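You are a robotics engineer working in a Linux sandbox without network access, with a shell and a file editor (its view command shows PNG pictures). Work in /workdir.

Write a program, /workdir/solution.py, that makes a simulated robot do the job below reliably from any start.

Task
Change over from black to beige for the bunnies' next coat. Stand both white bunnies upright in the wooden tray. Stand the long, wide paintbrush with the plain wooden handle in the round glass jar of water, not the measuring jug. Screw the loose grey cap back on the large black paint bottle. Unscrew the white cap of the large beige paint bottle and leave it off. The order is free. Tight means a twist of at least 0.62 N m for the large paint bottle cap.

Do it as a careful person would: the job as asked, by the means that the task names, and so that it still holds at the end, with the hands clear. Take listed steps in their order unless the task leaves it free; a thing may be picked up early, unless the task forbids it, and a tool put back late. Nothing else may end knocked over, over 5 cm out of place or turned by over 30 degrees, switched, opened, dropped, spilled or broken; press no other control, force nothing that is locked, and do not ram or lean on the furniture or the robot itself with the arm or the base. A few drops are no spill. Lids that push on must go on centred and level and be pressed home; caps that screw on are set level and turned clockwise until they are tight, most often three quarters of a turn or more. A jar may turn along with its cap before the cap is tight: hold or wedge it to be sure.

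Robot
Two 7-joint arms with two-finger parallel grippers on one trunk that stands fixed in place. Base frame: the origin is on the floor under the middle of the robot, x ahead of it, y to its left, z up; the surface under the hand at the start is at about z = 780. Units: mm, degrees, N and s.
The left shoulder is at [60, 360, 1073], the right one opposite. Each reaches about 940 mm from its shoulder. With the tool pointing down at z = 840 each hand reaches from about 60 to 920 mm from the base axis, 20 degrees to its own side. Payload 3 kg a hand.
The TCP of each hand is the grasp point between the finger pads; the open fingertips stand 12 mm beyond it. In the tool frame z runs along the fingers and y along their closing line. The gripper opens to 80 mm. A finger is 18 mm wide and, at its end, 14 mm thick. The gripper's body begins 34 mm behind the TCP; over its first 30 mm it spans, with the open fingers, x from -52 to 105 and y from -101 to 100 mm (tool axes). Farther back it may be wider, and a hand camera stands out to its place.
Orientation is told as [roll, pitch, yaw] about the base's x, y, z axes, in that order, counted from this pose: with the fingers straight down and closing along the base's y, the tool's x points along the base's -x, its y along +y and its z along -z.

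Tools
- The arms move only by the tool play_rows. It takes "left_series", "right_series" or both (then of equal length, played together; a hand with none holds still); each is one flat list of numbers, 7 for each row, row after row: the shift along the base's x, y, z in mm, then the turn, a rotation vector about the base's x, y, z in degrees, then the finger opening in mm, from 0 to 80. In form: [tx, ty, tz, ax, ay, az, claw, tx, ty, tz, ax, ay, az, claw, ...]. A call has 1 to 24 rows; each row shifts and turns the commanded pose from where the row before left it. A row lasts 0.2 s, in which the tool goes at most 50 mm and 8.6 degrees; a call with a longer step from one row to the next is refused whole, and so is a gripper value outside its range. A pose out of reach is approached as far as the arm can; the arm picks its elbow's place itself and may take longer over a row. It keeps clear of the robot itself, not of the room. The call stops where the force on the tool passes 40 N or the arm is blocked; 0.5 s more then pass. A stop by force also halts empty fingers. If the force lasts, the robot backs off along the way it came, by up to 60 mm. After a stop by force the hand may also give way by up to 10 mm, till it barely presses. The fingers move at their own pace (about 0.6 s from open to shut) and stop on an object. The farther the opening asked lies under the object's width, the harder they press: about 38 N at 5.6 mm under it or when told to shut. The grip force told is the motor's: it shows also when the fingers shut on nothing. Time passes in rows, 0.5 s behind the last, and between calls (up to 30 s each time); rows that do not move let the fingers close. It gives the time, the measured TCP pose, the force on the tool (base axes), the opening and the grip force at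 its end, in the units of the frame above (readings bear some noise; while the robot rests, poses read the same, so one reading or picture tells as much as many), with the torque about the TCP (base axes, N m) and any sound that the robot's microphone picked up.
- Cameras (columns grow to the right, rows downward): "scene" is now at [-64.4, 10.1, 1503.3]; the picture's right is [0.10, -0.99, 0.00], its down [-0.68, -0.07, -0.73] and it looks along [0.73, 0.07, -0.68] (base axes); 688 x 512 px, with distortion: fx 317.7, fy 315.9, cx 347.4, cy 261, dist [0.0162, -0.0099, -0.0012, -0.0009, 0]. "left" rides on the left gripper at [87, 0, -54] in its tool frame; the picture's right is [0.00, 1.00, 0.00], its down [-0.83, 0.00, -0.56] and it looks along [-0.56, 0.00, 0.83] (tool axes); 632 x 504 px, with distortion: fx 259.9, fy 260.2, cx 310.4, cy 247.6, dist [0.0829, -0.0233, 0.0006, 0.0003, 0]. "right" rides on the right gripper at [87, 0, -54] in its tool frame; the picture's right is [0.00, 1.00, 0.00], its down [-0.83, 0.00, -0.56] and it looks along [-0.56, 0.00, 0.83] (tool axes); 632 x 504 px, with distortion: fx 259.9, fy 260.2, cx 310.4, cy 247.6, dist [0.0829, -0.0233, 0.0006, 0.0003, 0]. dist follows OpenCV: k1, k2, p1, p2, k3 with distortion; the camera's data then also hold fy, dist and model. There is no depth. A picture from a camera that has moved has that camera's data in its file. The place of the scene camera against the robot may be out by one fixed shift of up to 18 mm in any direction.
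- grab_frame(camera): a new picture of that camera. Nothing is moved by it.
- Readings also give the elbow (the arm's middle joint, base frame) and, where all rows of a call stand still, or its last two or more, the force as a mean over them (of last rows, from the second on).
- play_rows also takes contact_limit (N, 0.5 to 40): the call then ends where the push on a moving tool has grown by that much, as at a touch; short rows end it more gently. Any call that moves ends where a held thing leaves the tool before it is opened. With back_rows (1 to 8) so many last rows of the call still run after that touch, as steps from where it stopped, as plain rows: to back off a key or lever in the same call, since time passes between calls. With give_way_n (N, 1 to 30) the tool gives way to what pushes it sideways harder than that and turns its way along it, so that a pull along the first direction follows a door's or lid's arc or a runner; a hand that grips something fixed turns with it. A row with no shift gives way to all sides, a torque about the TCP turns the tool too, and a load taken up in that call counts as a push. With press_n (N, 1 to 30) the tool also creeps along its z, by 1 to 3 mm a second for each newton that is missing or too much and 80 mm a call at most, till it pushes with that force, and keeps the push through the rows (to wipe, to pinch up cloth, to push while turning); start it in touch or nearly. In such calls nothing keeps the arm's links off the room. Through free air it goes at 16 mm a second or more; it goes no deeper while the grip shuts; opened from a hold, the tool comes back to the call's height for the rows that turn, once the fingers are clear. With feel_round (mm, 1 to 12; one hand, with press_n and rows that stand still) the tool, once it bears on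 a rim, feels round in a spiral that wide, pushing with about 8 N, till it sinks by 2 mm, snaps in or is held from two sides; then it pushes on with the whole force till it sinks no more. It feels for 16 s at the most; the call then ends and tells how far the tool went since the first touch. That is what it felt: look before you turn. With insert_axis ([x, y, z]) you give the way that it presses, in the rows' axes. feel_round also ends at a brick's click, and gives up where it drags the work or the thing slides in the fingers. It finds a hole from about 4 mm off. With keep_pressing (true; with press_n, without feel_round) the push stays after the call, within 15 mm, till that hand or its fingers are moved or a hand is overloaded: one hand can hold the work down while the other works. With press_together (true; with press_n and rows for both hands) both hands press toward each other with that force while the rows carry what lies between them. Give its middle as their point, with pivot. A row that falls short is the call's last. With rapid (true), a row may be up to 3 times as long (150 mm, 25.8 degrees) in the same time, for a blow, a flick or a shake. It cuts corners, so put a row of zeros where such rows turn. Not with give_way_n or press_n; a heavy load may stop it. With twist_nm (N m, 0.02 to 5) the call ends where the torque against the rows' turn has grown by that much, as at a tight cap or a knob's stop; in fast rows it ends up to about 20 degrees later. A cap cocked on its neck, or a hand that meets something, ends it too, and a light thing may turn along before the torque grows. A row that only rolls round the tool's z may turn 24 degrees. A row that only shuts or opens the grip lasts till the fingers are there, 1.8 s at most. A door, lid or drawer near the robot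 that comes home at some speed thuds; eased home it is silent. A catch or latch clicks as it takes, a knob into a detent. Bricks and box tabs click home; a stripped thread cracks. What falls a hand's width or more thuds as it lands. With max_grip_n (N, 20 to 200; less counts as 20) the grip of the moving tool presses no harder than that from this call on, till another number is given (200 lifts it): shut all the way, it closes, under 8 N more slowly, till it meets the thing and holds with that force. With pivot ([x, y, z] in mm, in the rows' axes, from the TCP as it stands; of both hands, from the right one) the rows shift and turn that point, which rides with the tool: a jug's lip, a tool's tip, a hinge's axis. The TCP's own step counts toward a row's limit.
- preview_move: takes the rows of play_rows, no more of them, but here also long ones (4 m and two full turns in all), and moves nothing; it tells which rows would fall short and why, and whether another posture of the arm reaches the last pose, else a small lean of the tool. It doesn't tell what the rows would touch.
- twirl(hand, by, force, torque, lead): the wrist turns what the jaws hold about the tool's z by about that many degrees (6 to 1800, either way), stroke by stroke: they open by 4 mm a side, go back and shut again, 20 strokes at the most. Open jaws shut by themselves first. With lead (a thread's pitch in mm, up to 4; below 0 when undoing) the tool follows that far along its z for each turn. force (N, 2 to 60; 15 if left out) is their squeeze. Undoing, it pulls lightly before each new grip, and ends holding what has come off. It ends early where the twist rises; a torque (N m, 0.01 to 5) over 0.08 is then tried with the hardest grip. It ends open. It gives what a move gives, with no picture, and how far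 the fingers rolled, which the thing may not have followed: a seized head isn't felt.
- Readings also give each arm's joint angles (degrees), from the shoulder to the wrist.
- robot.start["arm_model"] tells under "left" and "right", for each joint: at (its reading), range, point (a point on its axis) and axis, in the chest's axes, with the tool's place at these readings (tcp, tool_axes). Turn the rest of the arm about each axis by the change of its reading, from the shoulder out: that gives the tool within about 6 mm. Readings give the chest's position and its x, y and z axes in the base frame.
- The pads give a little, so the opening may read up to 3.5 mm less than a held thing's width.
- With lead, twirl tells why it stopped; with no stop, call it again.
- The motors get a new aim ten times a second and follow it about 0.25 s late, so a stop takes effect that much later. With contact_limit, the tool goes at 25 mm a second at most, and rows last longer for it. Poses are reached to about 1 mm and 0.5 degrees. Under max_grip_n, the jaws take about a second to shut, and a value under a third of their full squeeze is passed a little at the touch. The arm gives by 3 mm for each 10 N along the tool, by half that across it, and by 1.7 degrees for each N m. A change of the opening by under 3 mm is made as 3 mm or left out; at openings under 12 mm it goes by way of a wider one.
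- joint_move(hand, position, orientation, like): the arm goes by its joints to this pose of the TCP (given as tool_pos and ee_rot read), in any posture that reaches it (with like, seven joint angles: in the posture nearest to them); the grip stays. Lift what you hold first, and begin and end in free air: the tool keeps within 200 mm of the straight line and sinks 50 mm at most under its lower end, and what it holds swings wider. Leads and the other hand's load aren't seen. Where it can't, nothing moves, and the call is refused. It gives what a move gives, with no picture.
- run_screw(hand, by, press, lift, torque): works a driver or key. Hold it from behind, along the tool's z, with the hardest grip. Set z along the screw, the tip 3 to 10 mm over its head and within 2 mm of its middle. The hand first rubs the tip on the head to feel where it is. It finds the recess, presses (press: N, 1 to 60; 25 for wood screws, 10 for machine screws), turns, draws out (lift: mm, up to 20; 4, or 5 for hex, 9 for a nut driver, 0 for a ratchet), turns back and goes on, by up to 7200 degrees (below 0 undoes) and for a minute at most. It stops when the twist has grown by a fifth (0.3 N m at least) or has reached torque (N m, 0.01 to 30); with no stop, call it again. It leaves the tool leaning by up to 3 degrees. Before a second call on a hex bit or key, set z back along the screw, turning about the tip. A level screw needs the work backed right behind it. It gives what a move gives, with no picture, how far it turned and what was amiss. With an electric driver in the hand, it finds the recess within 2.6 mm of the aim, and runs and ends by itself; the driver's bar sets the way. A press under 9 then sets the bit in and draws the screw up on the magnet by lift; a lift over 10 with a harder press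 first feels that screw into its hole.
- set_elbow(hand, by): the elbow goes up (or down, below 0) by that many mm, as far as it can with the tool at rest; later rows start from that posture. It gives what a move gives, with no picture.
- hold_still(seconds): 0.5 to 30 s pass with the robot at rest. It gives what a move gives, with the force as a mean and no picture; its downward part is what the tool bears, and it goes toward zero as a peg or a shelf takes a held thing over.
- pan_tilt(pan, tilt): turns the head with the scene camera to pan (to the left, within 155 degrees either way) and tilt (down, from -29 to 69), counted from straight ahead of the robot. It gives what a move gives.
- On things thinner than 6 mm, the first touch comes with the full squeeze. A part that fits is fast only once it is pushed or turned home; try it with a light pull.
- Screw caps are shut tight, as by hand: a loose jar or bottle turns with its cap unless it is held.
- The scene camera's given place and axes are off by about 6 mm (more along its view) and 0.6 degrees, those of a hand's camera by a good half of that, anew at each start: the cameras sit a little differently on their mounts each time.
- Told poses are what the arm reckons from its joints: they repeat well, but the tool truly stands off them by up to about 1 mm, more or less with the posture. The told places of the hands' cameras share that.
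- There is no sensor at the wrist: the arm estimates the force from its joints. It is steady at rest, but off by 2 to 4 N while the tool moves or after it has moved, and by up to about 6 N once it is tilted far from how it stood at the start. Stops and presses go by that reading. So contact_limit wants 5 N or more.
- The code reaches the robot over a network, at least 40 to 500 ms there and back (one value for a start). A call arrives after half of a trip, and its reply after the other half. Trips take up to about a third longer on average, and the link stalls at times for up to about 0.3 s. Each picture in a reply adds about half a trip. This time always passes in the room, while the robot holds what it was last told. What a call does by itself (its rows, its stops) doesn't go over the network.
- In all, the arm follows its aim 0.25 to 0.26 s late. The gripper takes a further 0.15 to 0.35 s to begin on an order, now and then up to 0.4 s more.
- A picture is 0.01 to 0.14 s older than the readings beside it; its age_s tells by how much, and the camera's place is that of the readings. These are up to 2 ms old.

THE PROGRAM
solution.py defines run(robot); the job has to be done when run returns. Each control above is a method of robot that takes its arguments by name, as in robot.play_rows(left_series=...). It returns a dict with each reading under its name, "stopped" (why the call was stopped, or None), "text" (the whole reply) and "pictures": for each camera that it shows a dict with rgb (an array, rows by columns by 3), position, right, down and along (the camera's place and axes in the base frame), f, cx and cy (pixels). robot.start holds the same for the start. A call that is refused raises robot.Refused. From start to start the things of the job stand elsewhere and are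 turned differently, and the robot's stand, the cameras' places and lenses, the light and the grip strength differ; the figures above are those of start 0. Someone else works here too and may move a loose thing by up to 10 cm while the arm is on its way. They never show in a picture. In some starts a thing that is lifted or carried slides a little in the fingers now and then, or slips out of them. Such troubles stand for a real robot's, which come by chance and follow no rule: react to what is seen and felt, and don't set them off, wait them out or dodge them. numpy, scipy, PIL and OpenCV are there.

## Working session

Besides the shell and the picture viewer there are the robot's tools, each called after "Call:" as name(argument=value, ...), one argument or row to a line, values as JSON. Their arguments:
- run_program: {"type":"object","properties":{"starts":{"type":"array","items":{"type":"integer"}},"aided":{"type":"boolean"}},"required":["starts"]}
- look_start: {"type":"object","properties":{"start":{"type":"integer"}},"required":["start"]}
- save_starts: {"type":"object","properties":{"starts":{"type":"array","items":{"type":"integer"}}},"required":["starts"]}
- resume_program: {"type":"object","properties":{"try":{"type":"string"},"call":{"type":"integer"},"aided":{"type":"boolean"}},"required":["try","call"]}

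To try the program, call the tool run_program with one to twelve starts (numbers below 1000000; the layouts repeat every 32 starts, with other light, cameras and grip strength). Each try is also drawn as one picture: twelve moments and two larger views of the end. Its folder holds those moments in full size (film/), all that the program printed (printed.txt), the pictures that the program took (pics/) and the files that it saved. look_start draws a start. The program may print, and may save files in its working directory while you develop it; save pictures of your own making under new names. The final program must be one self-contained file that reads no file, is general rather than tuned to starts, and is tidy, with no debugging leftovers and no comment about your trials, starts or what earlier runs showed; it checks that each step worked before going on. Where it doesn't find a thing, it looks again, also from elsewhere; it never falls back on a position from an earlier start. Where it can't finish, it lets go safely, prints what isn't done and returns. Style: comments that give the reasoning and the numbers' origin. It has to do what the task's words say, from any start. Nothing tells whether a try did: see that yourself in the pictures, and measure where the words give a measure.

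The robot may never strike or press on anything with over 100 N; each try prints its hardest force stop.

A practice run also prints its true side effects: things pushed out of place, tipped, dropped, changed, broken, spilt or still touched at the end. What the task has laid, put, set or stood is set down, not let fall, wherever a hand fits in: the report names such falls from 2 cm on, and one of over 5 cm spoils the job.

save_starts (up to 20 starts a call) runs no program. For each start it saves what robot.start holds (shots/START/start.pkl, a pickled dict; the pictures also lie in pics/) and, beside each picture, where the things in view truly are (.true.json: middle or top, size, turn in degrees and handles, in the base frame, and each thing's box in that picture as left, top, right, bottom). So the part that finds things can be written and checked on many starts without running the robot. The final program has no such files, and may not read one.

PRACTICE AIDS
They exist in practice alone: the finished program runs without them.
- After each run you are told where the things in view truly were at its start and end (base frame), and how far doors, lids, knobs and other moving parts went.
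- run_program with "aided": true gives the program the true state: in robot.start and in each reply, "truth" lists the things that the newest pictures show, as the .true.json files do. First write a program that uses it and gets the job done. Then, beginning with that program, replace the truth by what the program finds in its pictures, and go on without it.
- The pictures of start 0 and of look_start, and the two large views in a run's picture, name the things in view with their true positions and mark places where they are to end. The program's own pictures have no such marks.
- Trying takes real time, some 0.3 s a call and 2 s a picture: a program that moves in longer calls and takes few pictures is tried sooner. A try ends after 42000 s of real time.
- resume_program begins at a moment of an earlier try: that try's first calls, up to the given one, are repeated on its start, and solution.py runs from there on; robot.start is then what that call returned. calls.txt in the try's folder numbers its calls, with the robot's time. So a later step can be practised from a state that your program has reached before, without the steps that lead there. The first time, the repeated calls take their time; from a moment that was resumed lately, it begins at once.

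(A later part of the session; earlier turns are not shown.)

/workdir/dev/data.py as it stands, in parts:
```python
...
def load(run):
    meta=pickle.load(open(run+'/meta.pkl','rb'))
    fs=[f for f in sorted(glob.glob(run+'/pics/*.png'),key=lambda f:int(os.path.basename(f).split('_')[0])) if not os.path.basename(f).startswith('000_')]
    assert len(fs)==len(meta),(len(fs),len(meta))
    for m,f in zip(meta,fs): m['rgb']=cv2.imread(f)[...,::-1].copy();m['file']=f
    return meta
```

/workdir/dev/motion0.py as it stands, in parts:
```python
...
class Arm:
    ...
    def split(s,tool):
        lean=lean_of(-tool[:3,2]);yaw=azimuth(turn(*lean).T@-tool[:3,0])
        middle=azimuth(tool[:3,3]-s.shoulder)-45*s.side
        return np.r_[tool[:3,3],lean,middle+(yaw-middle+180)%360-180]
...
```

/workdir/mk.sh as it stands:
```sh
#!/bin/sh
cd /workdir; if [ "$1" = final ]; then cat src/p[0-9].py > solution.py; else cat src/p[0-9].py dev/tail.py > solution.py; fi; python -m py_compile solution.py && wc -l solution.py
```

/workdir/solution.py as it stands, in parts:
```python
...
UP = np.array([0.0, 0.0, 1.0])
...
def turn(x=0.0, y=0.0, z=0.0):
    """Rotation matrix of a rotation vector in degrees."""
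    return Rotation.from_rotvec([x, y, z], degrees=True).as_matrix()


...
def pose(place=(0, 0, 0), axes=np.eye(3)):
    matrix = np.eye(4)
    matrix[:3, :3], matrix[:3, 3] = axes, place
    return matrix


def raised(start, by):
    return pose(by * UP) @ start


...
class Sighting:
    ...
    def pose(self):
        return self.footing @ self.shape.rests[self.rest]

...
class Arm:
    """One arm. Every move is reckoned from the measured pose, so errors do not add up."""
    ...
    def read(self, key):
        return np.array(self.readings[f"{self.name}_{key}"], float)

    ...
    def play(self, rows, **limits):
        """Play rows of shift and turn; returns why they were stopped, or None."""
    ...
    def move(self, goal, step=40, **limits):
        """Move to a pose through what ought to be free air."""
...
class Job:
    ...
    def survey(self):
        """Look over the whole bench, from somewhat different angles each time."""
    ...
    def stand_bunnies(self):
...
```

View /workdir/v/a.png

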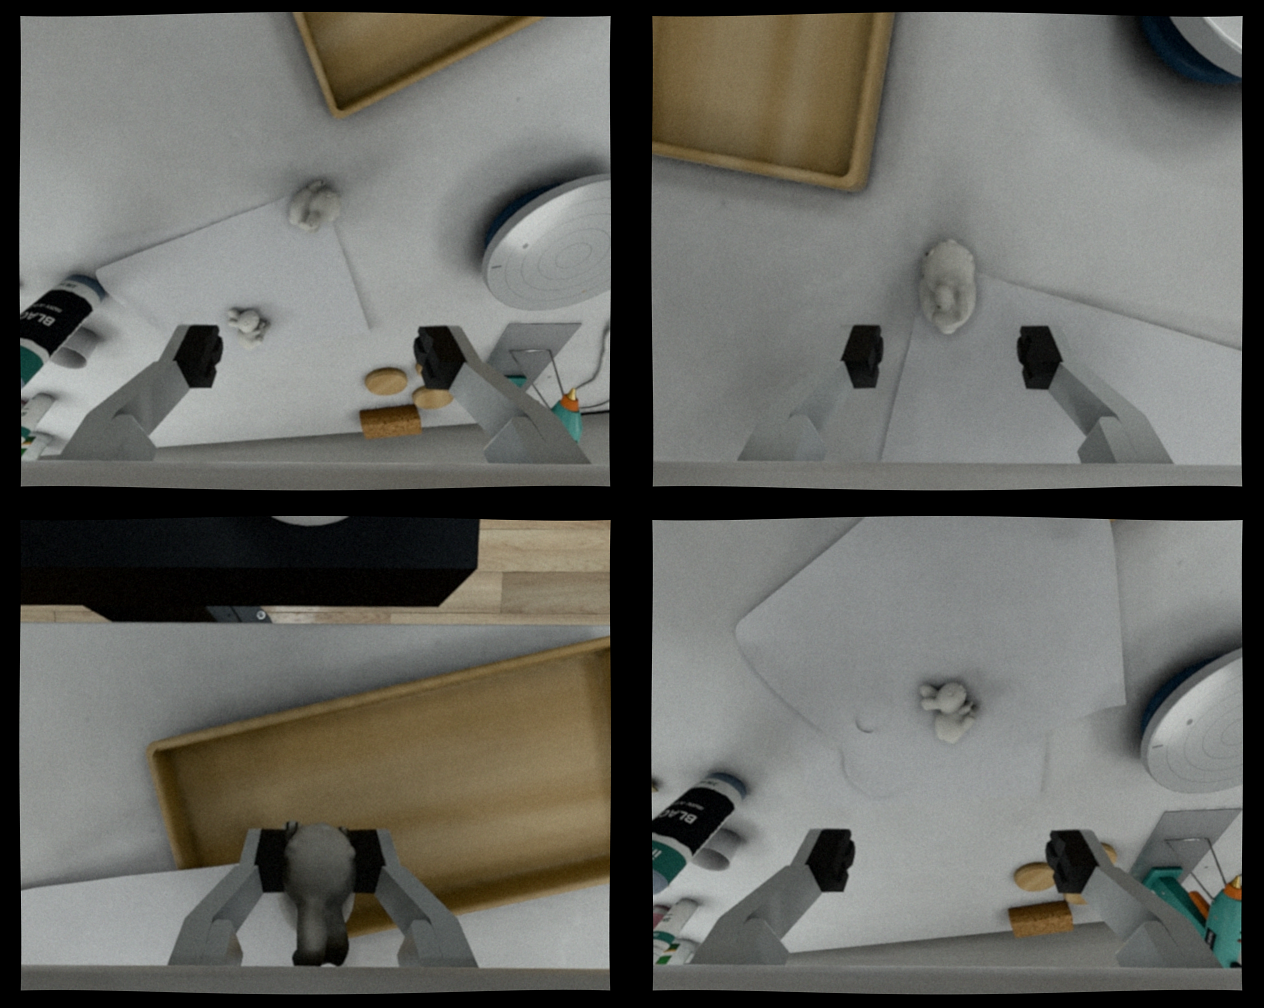

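```bash
cd /workdir && grep -E " 1(1[0-9]|2[0-6])\.[0-9] s" runs/027_start133/calls.txt; cat > dev/paper.py <<'E'

MODE=0
def run(robot):
    a=Arm(robot,'left');a.claw=0
    def rep(tag):
        r=robot.grab_frame(camera='left');o=[]
        for t in r['truth']:
            if 'sheet' in t['name']: o.append((t['name'][:5],t['own_corners'][0],t['top_z']))
        print(tag,a.pose[:3,3].round(),a.read('ft_force'),*o)
    rep('start');P=a.pose
    for h in(10,25,60,100,140,180):
        a.move(raised(P,h),6);rep(h)
E
cat src/p[0-9].py dev/paper.py > solution.py
```

```text
46 110.3 s play_rows
47 116.1 s play_rows
48 116.2 s grab_frame
49 120.1 s play_rows
50 122.0 s play_rows
51 124.0 s play_rows
52 125.6 s play_rows
```

Call:
resume_program(
  try="027_start133",
  call=50,
  aided=true,
)

```text
start 133: the program ran to its end; ended at 136 s after 13 calls; force stops 0; side effects: bunny is still touched; picture: runs/028_start133/film.png
truly, at the start (base frame, mm): bunny figurine middle [517.0, 263.0, 810.0], turned -72.0 degrees; wooden tray top [339.0, 423.0, 785.0], turned 103.0 degrees; bunny figurine middle [672.0, 135.0, 792.0], turned -52.0 degrees; wide flat paintbrush middle [535.0, -256.0, 785.0], turned 82.0 degrees; rinse jar middle [302.0, -138.0, 828.0], turned -124.0 degrees; large paint bottle middle [577.0, -48.0, 851.0], turned -113.0 degrees; large paint bottle middle [298.0, -11.0, 851.0], turned 110.0 degrees; paint cup middle [645.0, -195.0, 798.0], turned -90.0 degrees; paint cup middle [663.0, -118.0, 798.0], turned -90.0 degrees; paint cup middle [625.0, -270.0, 798.0], turned -90.0 degrees; small paint bottle cap middle [810.0, -315.0, 865.0], turned -76.0 degrees; upper palette sheet middle [637.0, 143.0, 781.0], its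 own corners [[501.0, 270.0, 780.0], [552.0, -10.0, 787.0], [764.0, 14.0, 785.0], [728.0, 304.0, 792.0]], 100% lying open; lower palette sheet middle [627.0, 140.0, 780.0], its own corners [[505.0, 276.0, 780.0], [518.0, 11.0, 781.0], [742.0, 9.0, 780.0], [735.0, 290.0, 785.0]], 100% lying open; banding wheel plate middle [600.0, 495.0, 820.0], turned to 0.0 degrees (shut 0.0, open 360.0); small paint bottle middle [810.0, -315.0, 823.0], turned -76.0 degrees; small paint bottle cap middle [818.0, -383.0, 865.0], turned -91.0 degrees
truly, at the end (base frame, mm): bunny figurine middle [517.0, 264.0, 991.0], turned -73.0 degrees; wooden tray top [339.0, 423.0, 785.0], turned 103.0 degrees; bunny figurine middle [665.0, 141.0, 792.0], turned -51.0 degrees; wide flat paintbrush middle [535.0, -256.0, 785.0], turned 82.0 degrees; rinse jar middle [302.0, -138.0, 828.0], turned -124.0 degrees; large paint bottle middle [577.0, -48.0, 851.0], turned -113.0 degrees; large paint bottle middle [298.0, -11.0, 851.0], turned 110.0 degrees; lower palette sheet middle [621.0, 145.0, 780.0], its own corners [[499.0, 281.0, 783.0], [512.0, 16.0, 781.0], [736.0, 14.0, 780.0], [729.0, 295.0, 785.0]], 100% lying open; upper palette sheet middle [630.0, 148.0, 782.0], its own corners [[495.0, 276.0, 783.0], [545.0, -5.0, 786.0], [757.0, 19.0, 785.0], [722.0, 308.0, 791.0]], 100% lying open; banding wheel plate middle [600.0, 495.0, 820.0], turned to 0.0 degrees (shut 0.0, open 360.0); wooden tray middle [339.0, 423.0, 791.0], turned 103.0 degrees; banding wheel middle [600.0, 495.0, 797.0], turned -90.0 degrees; cleaning rag middle [583.0, -587.0, 781.0], its own corners [[491.0, -508.0, 781.0], [503.0, -675.0, 781.0], [670.0, -664.0, 783.0], [658.0, -498.0, 781.0]], 100% lying open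; large paint bottle cap middle [298.0, -11.0, 919.0], turned 110.0 degrees; fine paintbrush middle [753.0, -529.0, 862.0], turned 153.0 degrees; round wooden base middle [835.0, 405.0, 786.0], turned -90.0 degrees
truly, parts that move: banding wheel plate turns from 0 (shut) to 360 (open) degrees: 0 at the start, 0 to 0 on the way, 0 at the end
start [514. 275. 810.] [-0.3  1.3 -0.2] ('lower', [505.0, 275.0, 780.0], 785.0) ('upper', [501.0, 270.0, 780.0], 792.0)
10 [514. 275. 819.] [-0.2  0.7 -0.6] ('lower', [505.0, 275.0, 783.0], 785.0) ('upper', [501.0, 270.0, 790.0], 792.0)
25 [513. 275. 834.] [ 0.4  0.1 -0.3] ('lower', [504.0, 276.0, 783.0], 785.0) ('upper', [501.0, 270.0, 806.0], 807.0)
60 [514. 276. 870.] [-1.5  0.9 -1.3] ('lower', [499.0, 281.0, 783.0], 785.0) ('upper', [502.0, 270.0, 841.0], 842.0)
100 [513. 276. 910.] [ 0.2  0.5 -0.2] ('lower', [499.0, 281.0, 783.0], 785.0) ('upper', [495.0, 276.0, 783.0], 791.0)
140 [513. 276. 949.] [ 0.2  1.7 -1.2] ('lower', [499.0, 281.0, 783.0], 785.0) ('upper', [495.0, 276.0, 783.0], 791.0)
180 [513. 276. 990.] [ 0.   1.8 -0.5] ('lower', [499.0, 281.0, 783.0], 785.0) ('upper', [495.0, 276.0, 783.0], 791.0)
```

```bash
cd /workdir && cat > dev/paper.py <<'E'

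def run(robot):
    a=Arm(robot,'left');a.claw=0
    def rep(tag):
        r=robot.grab_frame(camera='left');o=[]
        for t in r['truth']:
            if 'upper' in t['name']: o.append((t['own_corners'][0],t['top_z']))
        print(tag,a.pose[:3,3].round(),*o)
    P=a.pose;c=np.array([517,263,780.])
    def at(h,*rv): return pose(c+h*UP,turn(*rv))@pose(-c)@P
    a.move(at(25),6);rep('up')
    for rv in((0,0,40),(0,0,-40),(-25,0,0),(25,0,0),(0,25,0),(0,-25,0),(0,0,0)):
        a.move(at(35,*rv),6);rep(rv)
    a.play([[0,0,40,0,0,0],[0,0,-40,0,0,0]]*3);rep('bob')
    a.play([[30,0,0,0,0,0],[-30,0,0,0,0,0]]*3);rep('shake')
    for h in(60,70,80,90,100,120,150,180):
        a.move(at(h),6);rep(h)
E
cat src/p[0-9].py dev/paper.py > solution.py
```

```text
(no output)
```

Call:
resume_program(
  try="027_start133",
  call=50,
  aided=true,
)

```text
start 133: the program ran to its end; ended at 164 s after 36 calls; force stops 0; side effects: bunny is still touched; picture: runs/029_start133/film.png
truly, at the start (base frame, mm): bunny figurine middle [517.0, 263.0, 810.0], turned -72.0 degrees; wooden tray top [339.0, 423.0, 785.0], turned 103.0 degrees; bunny figurine middle [672.0, 135.0, 792.0], turned -52.0 degrees; wide flat paintbrush middle [535.0, -256.0, 785.0], turned 82.0 degrees; rinse jar middle [302.0, -138.0, 828.0], turned -124.0 degrees; large paint bottle middle [577.0, -48.0, 851.0], turned -113.0 degrees; large paint bottle middle [298.0, -11.0, 851.0], turned 110.0 degrees; paint cup middle [645.0, -195.0, 798.0], turned -90.0 degrees; paint cup middle [663.0, -118.0, 798.0], turned -90.0 degrees; paint cup middle [625.0, -270.0, 798.0], turned -90.0 degrees; small paint bottle cap middle [810.0, -315.0, 865.0], turned -76.0 degrees;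 upper palette sheet middle [637.0, 143.0, 781.0], its own corners [[501.0, 270.0, 780.0], [552.0, -10.0, 787.0], [764.0, 14.0, 785.0], [728.0, 304.0, 792.0]], 100% lying open; lower palette sheet middle [627.0, 140.0, 780.0], its own corners [[505.0, 276.0, 780.0], [518.0, 11.0, 781.0], [742.0, 9.0, 780.0], [735.0, 290.0, 785.0]], 100% lying open; banding wheel plate middle [600.0, 495.0, 820.0], turned to 0.0 degrees (shut 0.0, open 360.0); small paint bottle middle [810.0, -315.0, 823.0], turned -76.0 degrees; small paint bottle cap middle [818.0, -383.0, 865.0], turned -91.0 degrees
truly, at the end (base frame, mm): bunny figurine middle [517.0, 264.0, 990.0], turned -73.0 degrees; wooden tray top [339.0, 423.0, 785.0], turned 103.0 degrees; bunny figurine middle [671.0, 136.0, 792.0], turned -51.0 degrees; wide flat paintbrush middle [535.0, -256.0, 785.0], turned 82.0 degrees; rinse jar middle [302.0, -138.0, 828.0], turned -124.0 degrees; large paint bottle middle [577.0, -48.0, 851.0], turned -113.0 degrees; large paint bottle middle [298.0, -11.0, 851.0], turned 110.0 degrees; lower palette sheet middle [626.0, 141.0, 780.0], its own corners [[504.0, 275.0, 783.0], [518.0, 11.0, 781.0], [742.0, 10.0, 780.0], [734.0, 291.0, 785.0]], 100% lying open; upper palette sheet middle [636.0, 144.0, 782.0], its own corners [[500.0, 271.0, 782.0], [551.0, -9.0, 786.0], [763.0, 15.0, 785.0], [727.0, 304.0, 791.0]], 100% lying open; banding wheel plate middle [600.0, 495.0, 820.0], turned to 0.0 degrees (shut 0.0, open 360.0); wooden tray middle [339.0, 423.0, 791.0], turned 103.0 degrees; banding wheel middle [600.0, 495.0, 797.0], turned -90.0 degrees; cleaning rag middle [583.0, -587.0, 781.0], its own corners [[491.0, -508.0, 781.0], [503.0, -675.0, 781.0], [670.0, -664.0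, 783.0], [658.0, -498.0, 781.0]], 100% lying open; large paint bottle cap middle [298.0, -11.0, 919.0], turned 110.0 degrees; fine paintbrush middle [753.0, -529.0, 862.0], turned 153.0 degrees; round wooden base middle [835.0, 405.0, 786.0], turned -90.0 degrees
truly, parts that move: banding wheel plate turns from 0 (shut) to 360 (open) degrees: 0 at the start, 0 to 0 on the way, 0 at the end
up [513. 275. 834.] ([501.0, 270.0, 806.0], 807.0)
(0, 0, 40) [506. 270. 844.] ([503.0, 261.0, 815.0], 817.0)
(0, 0, -40) [521. 275. 844.] ([500.0, 271.0, 782.0], 791.0)
(-25, 0, 0) [514. 286. 837.] ([500.0, 271.0, 782.0], 791.0)
(25, 0, 0) [514. 262. 847.] ([500.0, 271.0, 782.0], 791.0)
(0, 25, 0) [526. 275. 843.] ([500.0, 271.0, 782.0], 791.0)
(0, -25, 0) [501. 276. 840.] ([500.0, 271.0, 782.0], 791.0)
(0, 0, 0) [513. 275. 845.] ([500.0, 271.0, 782.0], 791.0)
bob [513. 275. 845.] ([500.0, 271.0, 782.0], 791.0)
shake [513. 275. 844.] ([500.0, 271.0, 782.0], 791.0)
60 [513. 275. 870.] ([500.0, 271.0, 782.0], 791.0)
70 [514. 275. 880.] ([500.0, 271.0, 782.0], 791.0)
80 [514. 276. 890.] ([500.0, 271.0, 782.0], 791.0)
90 [514. 275. 899.] ([500.0, 271.0, 782.0], 791.0)
100 [513. 275. 910.] ([500.0, 271.0, 782.0], 791.0)
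120 [514. 275. 930.] ([500.0, 271.0, 782.0], 791.0)
150 [513. 276. 959.] ([500.0, 271.0, 782.0], 791.0)
180 [513. 275. 989.] ([500.0, 271.0, 782.0], 791.0)
```

```bash
cd /workdir && for r in 019_start5 020_start47 021_start53 021_start63 023_start76 024_start98 027_start134; do echo == $r; grep -B5 -E "TROUBLE the load" runs/$r/log.txt | grep -v "find\|still" | sed 's/ q .*//' | cut -c1-110; done
```

```text
== 019_start5
  96.5   at left 523 250 857 27 12 -0 -66
 102.6   grip left 25.4 F 41.9 T -0.03
 104.8       TRUE bunny figurine 518 263 835 yaw -73.0 tilt 0
 104.8 TROUBLE the load slipped out of the left hand
== 020_start47
 108.5       TRUE bunny figurine 659 194 811 yaw -12.0 tilt 5
 108.5   grip left 26.5 F 36.2 T -0.14
 110.6       TRUE bunny figurine 659 194 836 yaw -12.0 tilt 5
 110.6 TROUBLE the load slipped out of the left hand
--
 655.4       TRUE bunny figurine 706 199 793 yaw 14.0 tilt 103
 655.4   grip left 56.4 F 36.4 T 0.06
 657.5       TRUE bunny figurine 706 198 817 yaw 14.0 tilt 103
 659.2 TROUBLE the load slid half out of the left hand
== 021_start53
 110.4   at left 578 296 864 0 -0 0 -170
 116.1   grip left 25.5 F 40.4 T 0.03
 118.0       TRUE bunny figurine 566 294 835 yaw -175.0 tilt 0
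 118.0 TROUBLE the load slipped out of the left hand
--
 238.4       TRUE bunny figurine 676 95 810 yaw -45.0 tilt 1
 238.4   grip left 25.8 F 41.1 T 0.14
 240.3       TRUE bunny figurine 675 95 835 yaw -45.0 tilt 1
 240.3 TROUBLE the load slipped out of the left hand
== 021_start63
 203.7 grasp -19 ('left', '-12 0 29', 'cost 2')
 219.4   at left 766 299 862 0 -15 0 -179
 226.2   grip left 25.5 F 44.3 T 0.08
 226.2 TROUBLE the load slid half out of the left hand
== 023_start76
 127.2   at left 564 142 862 -4 15 0 -166
 133.8   grip left 25.5 F 43.2 T 0.15
 135.9       TRUE bunny figurine 538 135 835 yaw -173.0 tilt 0
 135.9 TROUBLE the load slipped out of the left hand
--
 276.9   grip left 25.5 F 43.2 T 0.01
 279.0       TRUE bunny figurine 584 -27 834 yaw 32.0 tilt 0
 280.7       TRUE bunny figurine 584 -27 879 yaw 32.0 tilt 0
 280.7 TROUBLE the load slipped out of the left hand
== 024_start98
 166.1   at left 643 336 862 8 12 -0 -34
 171.8   grip left 25.4 F 44.8 T 0.13
 173.8       TRUE bunny figurine 621 352 835 yaw 141.0 tilt 0
 173.8 TROUBLE the load slipped out of the left hand
--
 510.1   at right 420 -50 851 0 -0 0 0
 515.5   grip right 51.2 F 45.0 T 0.04
 517.5       TRUE large paint bottle cap 420 -49 816 yaw -90.0 tilt 0
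 517.5 TROUBLE the load slid half out of the right hand
 518.9       TRUE large paint bottle cap 422 -52 792 yaw -91.0 tilt 0
 518.9    stop right 419.1 -49.1 924.1 0.1 0.0 -0.0 0.1 | stopped in row 5 (right hand): the held thing left t
 518.9 TROUBLE the load slipped out of the right hand
== 027_start134
 147.8 grasp -3 ('left', '-12 0 29', 'cost 0')
 160.7   at left 751 105 864 0 -0 0 -82
 167.0   grip left 25.5 F 42.6 T -0.03
 167.0 TROUBLE the load slid half out of the left hand
--
 678.4       TRUE large paint bottle cap 480 40 922 yaw 55.0 tilt 0
 678.4   twist 72 72.0 T 0.01 other 0.13 F -0.1 -1.4 1.9 z 924.1
 680.9       TRUE large paint bottle cap 480 40 936 yaw 55.0 tilt 0
 683.2       TRUE large paint bottle cap 480 40 967 yaw 55.0 tilt 0
 684.9       TRUE large paint bottle cap 480 39 996 yaw 55.0 tilt 0
 684.9 TROUBLE the load slid half out of the left hand
 687.1       TRUE large paint bottle cap 452 108 792 yaw 8.0 tilt 0
 687.1    stop left 453.0 119.1 998.2 -0.2 -0.2 0.0 -98.9 | heard: thud stopped in row 9 (left hand): the held
 687.1 TROUBLE the load slipped out of the left hand
--
 836.5   at right 634 -266 848 -15 2 0 82
 842.3   grip right 8.4 F 42.5 T 0.13
 844.4       TRUE wide flat paintbrush 635 -256 811 yaw 82.0 tilt 1
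 844.4 TROUBLE the load slipped out of the right hand
```

```bash
cd /workdir/dev && cat > sheets.py <<'E'
import glob,pickle,sys,numpy as np
for d in sorted(glob.glob('/workdir/runs/'+sys.argv[1])):
    try: M=pickle.load(open(d+'/meta.pkl','rb'))
    except Exception: continue
    out=[]
    for n in('upper','lower'):
        T=[(m.get('time'),t) for m in M for t in m.get('truth') or [] if t['name'].startswith(n+' pal')]
        if not T: continue
        c0=np.array(T[0][1]['centre']);last=0
        for tm,t in T:
            dd=np.linalg.norm((t['centre']-c0)[:2])
            if abs(dd-last)>3: out.append('%s t%.0f %.0f'%(n[0],tm or 0,dd));last=dd
    if out: print(d.split('/')[-1],*out)
E
python sheets.py '0[12][0-9]*'
```

```text
019_start32 u t721 9
019_start5 u t130 10 l t130 9
020_start38 u t923 10
020_start47 u t456 3
020_start49 u t662 30 l t662 18
020_start53 u t652 44 l t652 19
020_start54 u t950 5
021_start63 u t266 3
023_start78 u t190 16 l t190 4
024_start98 u t343 4 l t343 3
027_start133 u t130 175 l t130 99
```

```bash
cd /workdir && awk '$1>100 && $1<200' runs/023_start78/log.txt | grep -v "find\|still" | sed 's/ q .*//' | cut -c1-110; cd dev; python - <<'E'
import pickle,json,glob,numpy as np
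for m in pickle.load(open('/workdir/runs/023_start78/meta.pkl','rb')):
    for t in m['truth']:
        if 'upper' in t['name'] and 100<m['time']<230: print(m['time'],t['own_corners'])
# where do bunnies stand relative to the sheets in each layout
seen=set()
for d in sorted(glob.glob('/workdir/runs/0[12][0-9]*'))[::-1]:
    n=int(d.split('start')[1])%32
    try: M=pickle.load(open(d+'/meta.pkl','rb'))[:8]
    except Exception: continue
    if n in seen: continue
    T=[t for m in M for t in m.get('truth') or []];sh=[t for t in T if t['name'].startswith('upper pal')]
    if not sh: continue
    seen.add(n);C=np.array(sh[0]['own_corners'])[:,:2];o=[]
    for b in {(tuple(t['centre']),t['tilt']) for t in T if t['name']=='bunny figurine'}:
        p=np.array(b[0][:2]);e=[((C[(i+1)%4]-C[i])[0]*(p-C[i])[1]-(C[(i+1)%4]-C[i])[1]*(p-C[i])[0])/np.linalg.norm(C[(i+1)%4]-C[i]) for i in range(4)]
        o.append('t%d edge %d corner %d'%(b[1],min(e),np.linalg.norm(C-p,axis=1).min()))
    print(n,*o,sep=' | ')
E
```

```text
 103.9   at right 400 -500 1060 0 -0 0 0
 115.1   at left 610 83 862 15 -3 0 -103
 120.8   grip left 25.5 F 38.6 T 0.09
 122.8       TRUE bunny figurine 616 109 835 yaw 74.0 tilt 0
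 124.3       TRUE bunny figurine 615 109 879 yaw 74.0 tilt 0
 128.4       TRUE bunny figurine 416 433 879 yaw 176.0 tilt 1
 131.4       TRUE bunny figurine 416 433 865 yaw 176.0 tilt 1
 131.4   at left 428 433 864 -0 15 0 0
 133.6       TRUE bunny figurine 417 434 841 yaw 177.0 tilt 1
 138.1       TRUE bunny figurine 417 434 815 yaw 177.0 tilt 0
 138.1    stop left 428.6 434.3 813.6 -0.1 15.0 0.0 0.3 | stopped in row 20 (left hand): the force on the tool
 138.1 lowered 0.2 0.9 -0.2
 148.9   at left 400 500 1060 0 -0 0 0
 152.5 grasp -14 ('left', '-12 0 29', 'cost 5')
 168.4   at left 767 -27 862 -14 -4 0 -164
 174.0       TRUE bunny figurine 757 -47 811 yaw -157.0 tilt 5
 174.0   grip left 25.5 F 39.1 T -0.14
 176.0       TRUE bunny figurine 757 -47 833 yaw -157.0 tilt 5
 178.6       TRUE bunny figurine 756 -47 878 yaw -157.0 tilt 4
 185.8       TRUE bunny figurine 420 315 877 yaw 38.0 tilt 7
 189.8       TRUE bunny figurine 419 318 865 yaw 38.0 tilt 7
 189.8   at left 409 308 866 13 8 -0 30
 192.0       TRUE bunny figurine 419 317 841 yaw 38.0 tilt 7
 195.8       TRUE bunny figurine 419 317 817 yaw 38.0 tilt 7
 195.8    stop left 408.5 307.6 818.0 12.8 7.8 -0.0 30.3 | stopped in row 17 (left hand): the force on the too
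 195.8 lowered -0.3 -0.0 1.9
 197.6       TRUE bunny figurine 415 317 815 yaw 36.0 tilt 0
115.1 [[604.0, 220.0, 783.0], [635.0, -64.0, 785.0], [849.0, -54.0, 784.0], [834.0, 238.0, 787.0]]
168.4 [[604.0, 220.0, 783.0], [635.0, -64.0, 785.0], [849.0, -54.0, 784.0], [834.0, 238.0, 787.0]]
189.8 [[623.0, 220.0, 783.0], [649.0, -64.0, 786.0], [863.0, -58.0, 786.0], [852.0, 234.0, 787.0]]
214.3 [[623.0, 220.0, 783.0], [649.0, -64.0, 786.0], [863.0, -58.0, 786.0], [852.0, 234.0, 787.0]]
219.2 [[623.0, 220.0, 783.0], [649.0, -64.0, 786.0], [863.0, -58.0, 786.0], [852.0, 234.0, 787.0]]
221.9 [[623.0, 220.0, 783.0], [649.0, -64.0, 786.0], [863.0, -58.0, 786.0], [852.0, 234.0, 787.0]]
0 | t0 edge 92 corner 157 | t0 edge 76 corner 127
29 | t0 edge 16 corner 54 | t0 edge 11 corner 120
28 | t0 edge 71 corner 103 | t0 edge 36 corner 72
27 | t1 edge 2 corner 37 | t0 edge 23 corner 115
11 | t0 edge 61 corner 108 | t0 edge 50 corner 136
6 | t0 edge 92 corner 157 | t0 edge 76 corner 127
5 | t103 edge 76 corner 152 | t0 edge 9 corner 17
4 | t0 edge 19 corner 29 | t0 edge 49 corner 128
3 | t0 edge 69 corner 106 | t1 edge 56 corner 97
2 | t0 edge 49 corner 136 | t0 edge 27 corner 117
30 | t0 edge 101 corner 166 | t0 edge 39 corner 122
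26 | t0 edge 32 corner 105 | t1 edge 53 corner 115
13 | t0 edge 53 corner 102 | t0 edge 29 corner 144
24 | t0 edge 31 corner 76 | t0 edge 39 corner 65
23 | t0 edge 102 corner 169 | t1 edge 0 corner 53
20 | t0 edge 72 corner 125 | t1 edge -3 corner 81
19 | t0 edge 69 corner 109 | t0 edge 86 corner 126
18 | t0 edge 35 corner 56 | t0 edge 107 corner 153
16 | t0 edge 16 corner 109 | t0 edge 41 corner 94
14 | t1 edge 0 corner 111 | t1 edge 14 corner 90
12 | t0 edge 30 corner 48 | t0 edge 58 corner 98
1 | t0 edge 86 corner 158 | t0 edge 50 corner 110
31 | t0 edge 21 corner 106 | t0 edge 35 corner 56
25 | t0 edge 92 corner 157 | t0 edge 76 corner 127
21 | t0 edge 59 corner 109 | t0 edge 10 corner 28
15 | t0 edge 28 corner 58 | t0 edge 23 corner 120
10 | t0 edge 62 corner 137 | t1 edge -2 corner 98
9 | t0 edge 25 corner 41 | t0 edge 47 corner 131
22 | t0 edge 92 corner 157 | t0 edge 76 corner 127
17 | t0 edge 98 corner 152 | t0 edge 46 corner 86
8 | t0 edge 27 corner 117 | t0 edge 6 corner 103
7 | t0 edge 79 corner 162 | t0 edge 52 corner 75
```

```bash
cd /workdir && cat > dev/paper.py <<'E'

_app=Job.approach
def _a(self,name,plan):
    if name=='tray':
        a=[x for x in self.arms if x.load][0];P=a.load.origin;o=[]
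        for h in(25,35,45,55,65,75,85,100,120,140,160,180,200,230):
            a.move(raised(P,h),6)
            z=max([t['top_z'] for t in a.readings['truth'] if 'palette' in t['name']] or [0])-780;o.append('%d:%d'%(h,z))
            if z<16: break
        print('t%.0f'%_now[0],P[:2,3].round(),*o)
    return _app(self,name,plan)
Job.approach=_a
def _run(robot):
    job=Job(robot)
    for _ in range(3):
        try: job.survey();job.stand_bunnies();break
        except Trouble as e: print(e)
E
./mk.sh && cat dev/paper.py >> solution.py; grep -hE "LOOK|TROUBLE|NO TIP|inspect (white|grey)|find white cap v[0-9]+\+8" runs/027_start{93,96,75,134}/log.txt | cut -c1-215
```

```text
1724 solution.py
 254.7 LOOK white cap 0 WHITE_CAP(427 -23 780 y0 r0 c0.40 e0.90) err 0.1 -0.4 WHITE_CAP(302 -48 780 y64 r1 c0.29 e0.41) err -10.0 35.1 WHITE_CAP(410 -32 780 y29 r1 c0.39 e0.29) err -26.2 -14.7
 295.1   find white cap v17+8 WHITE_CAP(426 -23 780 y0 r0 c0.40 e1.00) err -0.2 -0.2 WHITE_CAP(405 96 780 y346 r1 c0.27 e0.73) err -32.4 121.4
 383.1 LOOK white cap 1 WHITE_CAP(324 -271 780 y1 r1 c0.34 e0.82) err -12.7 0.1 WHITE_CAP(326 -272 780 y0 r0 c0.33 e0.33) err 1.3 -1.1 WHITE_CAP(385 -176 780 y133 r1 c0.28 e0.17) err -27.0 15.3
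 422.6   find white cap v28+8 WHITE_CAP(326 -272 780 y-1 r1 c0.36 e0.61) err -11.5 -0.5 WHITE_CAP(268 231 780 y172 r1 c0.31 e0.45) err -146.6 252.1
 461.1 TROUBLE the left hand did not get to its goal: it fell short
 502.2   find white cap v36+8 WHITE_CAP(326 -272 780 y-4 r1 c0.35 e0.68) err -10.7 -0.4 WHITE_CAP(422 148 780 y345 r1 c0.24 e0.65) err -16.1 174.4
 595.1 LOOK grey cap 1 GREY_CAP(349 -171 780 y1 r1 c0.88 e1.00) err -12.5 -0.5 GREY_CAP(351 -171 780 y0 r0 c0.57 e0.47) err 1.5 -0.1 GREY_CAP(348 -172 780 y0 r2 c0.40 e0.37) err -1.8 -1.1
 636.1   find white cap v47+8 WHITE_CAP(324 -272 780 y179 r1 c0.36 e0.71) err 11.0 -0.7 WHITE_CAP(415 130 780 y345 r1 c0.27 e0.80) err 53.7 303.9
 636.1 NO TIP grey cap 180
 676.4 LOOK grey cap 1 GREY_CAP(350 -172 780 y0 r1 c0.88 e1.00) err -12.3 -0.8 GREY_CAP(352 -172 780 y0 r0 c0.57 e0.46) err 2.0 -0.6 GREY_CAP(349 -173 780 y0 r2 c0.39 e0.37) err -0.8 -1.8
 715.4   find white cap v58+8 WHITE_CAP(326 -271 780 y-4 r1 c0.36 e0.67) err -11.5 1.1 WHITE_CAP(444 219 780 y346 r1 c0.25 e0.58) err 82.1 392.7
 755.8 inspect grey cap GREY_CAP(350 -172 780 y0 r1 c0.89 e1.00) err -12.3 -0.6
 814.0 inspect grey cap GREY_CAP(401 -126 780 y0 r0 c0.91 e0.77) err 0.1 -0.4
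 289.8 LOOK white cap 0 WHITE_CAP(425 75 780 y0 r0 c0.42 e0.81) err 1.4 0.1 WHITE_CAP(426 80 780 y116 r1 c0.41 e0.34) err 7.2 -5.7 WHITE_CAP(277 77 780 y27 r1 c0.47 e0.16) err -112.5 82.6
 345.6   find white cap v17+8 WHITE_CAP(280 179 780 y182 r1 c0.24 e0.62) err -131.5 103.4 WHITE_CAP(280 227 780 y183 r1 c0.24 e0.62) err -132.5 151.9
 446.5 LOOK white cap 1 WHITE_CAP(373 -100 780 y330 r1 c0.34 e0.83) err -9.8 5.7 WHITE_CAP(352 16 780 y158 r1 c0.33 e0.50) err -59.8 -64.6 WHITE_CAP(375 -103 780 y0 r0 c0.32 e0.39) err -1.1 -2.8
 502.1   find white cap v28+8 WHITE_CAP(279 201 780 y183 r1 c0.27 e0.65) err -132.8 125.4 WHITE_CAP(239 290 780 y335 r1 c0.19 e0.71) err -195.6 218.8
 502.1 NO TIP white cap 180
 548.1 LOOK white cap 1 WHITE_CAP(373 -100 780 y330 r1 c0.34 e0.85) err -9.5 5.9 WHITE_CAP(353 19 780 y157 r1 c0.33 e0.46) err -59.6 -62.0 WHITE_CAP(406 -42 780 y287 r1 c0.31 e0.37) err 27.3 68.6
 603.3   find white cap v39+8 WHITE_CAP(280 287 780 y182 r1 c0.24 e0.74) err -132.0 211.7 WHITE_CAP(280 317 780 y180 r1 c0.26 e0.69) err -131.8 241.2
 649.5 inspect white cap WHITE_CAP(373 -100 780 y330 r1 c0.32 e0.83) err -9.8 5.9
 690.1 inspect white cap WHITE_CAP(372 -100 780 y330 r1 c0.32 e0.81) err -10.0 5.9
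 762.5 inspect white cap WHITE_CAP(300 -75 780 y0 r0 c0.37 e0.82) err 0.3 -0.1
 845.7 LOOK grey cap 1 GREY_CAP(352 -229 780 y30 r1 c0.86 e1.05) err -9.9 -6.3 GREY_CAP(356 -227 780 y0 r0 c0.57 e0.45) err 3.7 2.2 GREY_CAP(348 -228 780 y0 r2 c0.31 e0.36) err -1.0 -3.6
 900.5   find white cap v60+8 WHITE_CAP(300 -74 780 y0 r0 c0.38 e0.90) err -0.2 0.8 WHITE_CAP(280 230 780 y182 r1 c0.24 e0.64) err -8.3 305.4
 900.5 NO TIP grey cap 180
 944.1 LOOK grey cap 1 GREY_CAP(352 -229 780 y30 r1 c0.90 e1.05) err -9.9 -6.3 GREY_CAP(355 -227 780 y0 r0 c0.57 e0.45) err 3.5 2.2 GREY_CAP(348 -227 780 y0 r2 c0.31 e0.35) err -0.5 -3.1
 995.4   find white cap v71+8 WHITE_CAP(300 -76 780 y0 r0 c0.37 e0.82) err 0.5 -1.2 WHITE_CAP(238 289 780 y335 r1 c0.17 e0.74) err -72.4 368.8
1039.0 inspect grey cap GREY_CAP(352 -229 780 y30 r1 c0.86 e1.03) err -9.9 -6.3
1113.0 inspect grey cap GREY_CAP(349 -152 780 y0 r0 c0.93 e0.79) err 1.3 0.2
 258.5 LOOK white cap 0 WHITE_CAP(451 -199 780 y0 r0 c0.39 e1.03) err 0.1 0.0 WHITE_CAP(546 -52 780 y298 r1 c0.43 e0.58) err 27.7 -14.6 WHITE_CAP(577 -144 780 y85 r1 c0.40 e0.30) err 5.8 -56.2
 302.5   find white cap v17+8 WHITE_CAP(451 -199 780 y0 r0 c0.39 e1.01) err 0.0 0.0 WHITE_CAP(378 78 780 y-2 r1 c0.33 e0.67) err -147.0 105.7
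 389.6 LOOK white cap 1 WHITE_CAP(571 -100 780 y0 r0 c0.15 e1.05) err 0.7 0.4 WHITE_CAP(488 -251 780 y268 r1 c0.40 e0.80) err 0.6 11.4 WHITE_CAP(480 -249 780 y0 r0 c0.31 e0.43) err 4.2 1.2
 432.5   find white cap v28+8 WHITE_CAP(488 -249 780 y270 r1 c0.36 e0.91) err -0.2 12.8 WHITE_CAP(382 105 780 y3 r1 c0.33 e0.57) err -199.5 204.4
 432.5 NO TIP white cap 180
 471.7 LOOK white cap 1 WHITE_CAP(488 -250 780 y268 r1 c0.40 e0.85) err 0.6 11.7 WHITE_CAP(570 -100 780 y0 r0 c0.16 e1.03) err 0.4 0.4 WHITE_CAP(606 -179 780 y200 r1 c0.41 e0.34) err 47.2 -75.2
 515.2   find white cap v39+8 WHITE_CAP(488 -250 780 y269 r1 c0.37 e0.91) err 0.2 12.5 WHITE_CAP(382 73 780 y0 r1 c0.33 e0.69) err -200.5 173.2
 553.6 inspect white cap WHITE_CAP(488 -251 780 y268 r1 c0.39 e0.85) err 0.1 11.4
 611.3 inspect white cap WHITE_CAP(523 -297 780 y0 r0 c0.38 e1.14) err 0.4 0.3
 611.3 NO TIP grey cap 90
 622.5 LOOK grey cap 0 GREY_CAP(571 -100 780 y0 r0 c0.92 e0.83) err 0.8 0.0 GREY_CAP(554 -107 780 y35 r1 c0.82 e0.34) err -25.8 -13.9 GREY_CAP(572 -98 780 y0 r2 c0.34 e0.53) err 2.2 2.2
 667.1   find white cap v57+8 WHITE_CAP(524 -296 780 y0 r0 c0.36 e0.94) err 0.5 1.0 WHITE_CAP(378 109 780 y0 r1 c0.33 e0.69) err -204.2 209.0
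 667.1 NO TIP grey cap 180
 709.9 LOOK grey cap 0 GREY_CAP(571 -100 780 y0 r0 c0.92 e0.85) err 0.8 0.2 GREY_CAP(564 -103 780 y182 r1 c0.86 e0.34) err 6.2 -2.8 GREY_CAP(567 -104 780 y0 r2 c0.40 e0.53) err -3.2 -3.5
 751.0   find white cap v68+8 WHITE_CAP(524 -296 780 y0 r0 c0.37 e0.93) err 0.5 0.5 WHITE_CAP(382 77 780 y3 r1 c0.34 e0.51) err -200.0 176.1
 791.5 inspect grey cap GREY_CAP(571 -100 780 y0 r0 c0.93 e0.82) err 1.0 0.0
 167.0 TROUBLE the load slid half out of the left hand
 364.7 inspect grey cap GREY_CAP(520 -150 780 y0 r0 c0.92 e0.81) err 0.2 -0.2
 684.9 TROUBLE the load slid half out of the left hand
 687.1 TROUBLE the load slipped out of the left hand
 740.8   find white cap v55+8 WHITE_CAP(452 106 780 y0 r0 c0.34 e0.88) err 0.5 -2.2 WHITE_CAP(426 64 780 y206 r1 c0.30 e0.37) err -14.7 -38.7
 794.6 inspect white cap WHITE_CAP(452 107 780 y0 r0 c0.39 e0.91) err 0.5 -1.2
 844.4 TROUBLE the load slipped out of the right hand
 892.8   find white cap v76+8 WHITE_CAP(453 106 780 y0 r0 c0.43 e0.89) err 0.8 -2.0 WHITE_CAP(771 -117 780 y34 r1 c0.31 e0.57) err 83.1 -77.5
 962.8 TROUBLE the brush is not in the fingers as it should be
1010.8   find white cap v91+8 WHITE_CAP(453 106 780 y0 r0 c0.44 e0.99) err 1.2 -1.5 WHITE_CAP(467 86 780 y144 r1 c0.37 e0.45) err 24.7 -29.1
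1076.8 TROUBLE the brush is not in the fingers as it should be
1125.3   find white cap v106+8 WHITE_CAP(453 106 780 y0 r0 c0.38 e0.84) err 0.8 -2.2 WHITE_CAP(373 242 780 y176 r1 c0.20 e0.61) err -67.0 133.4
```

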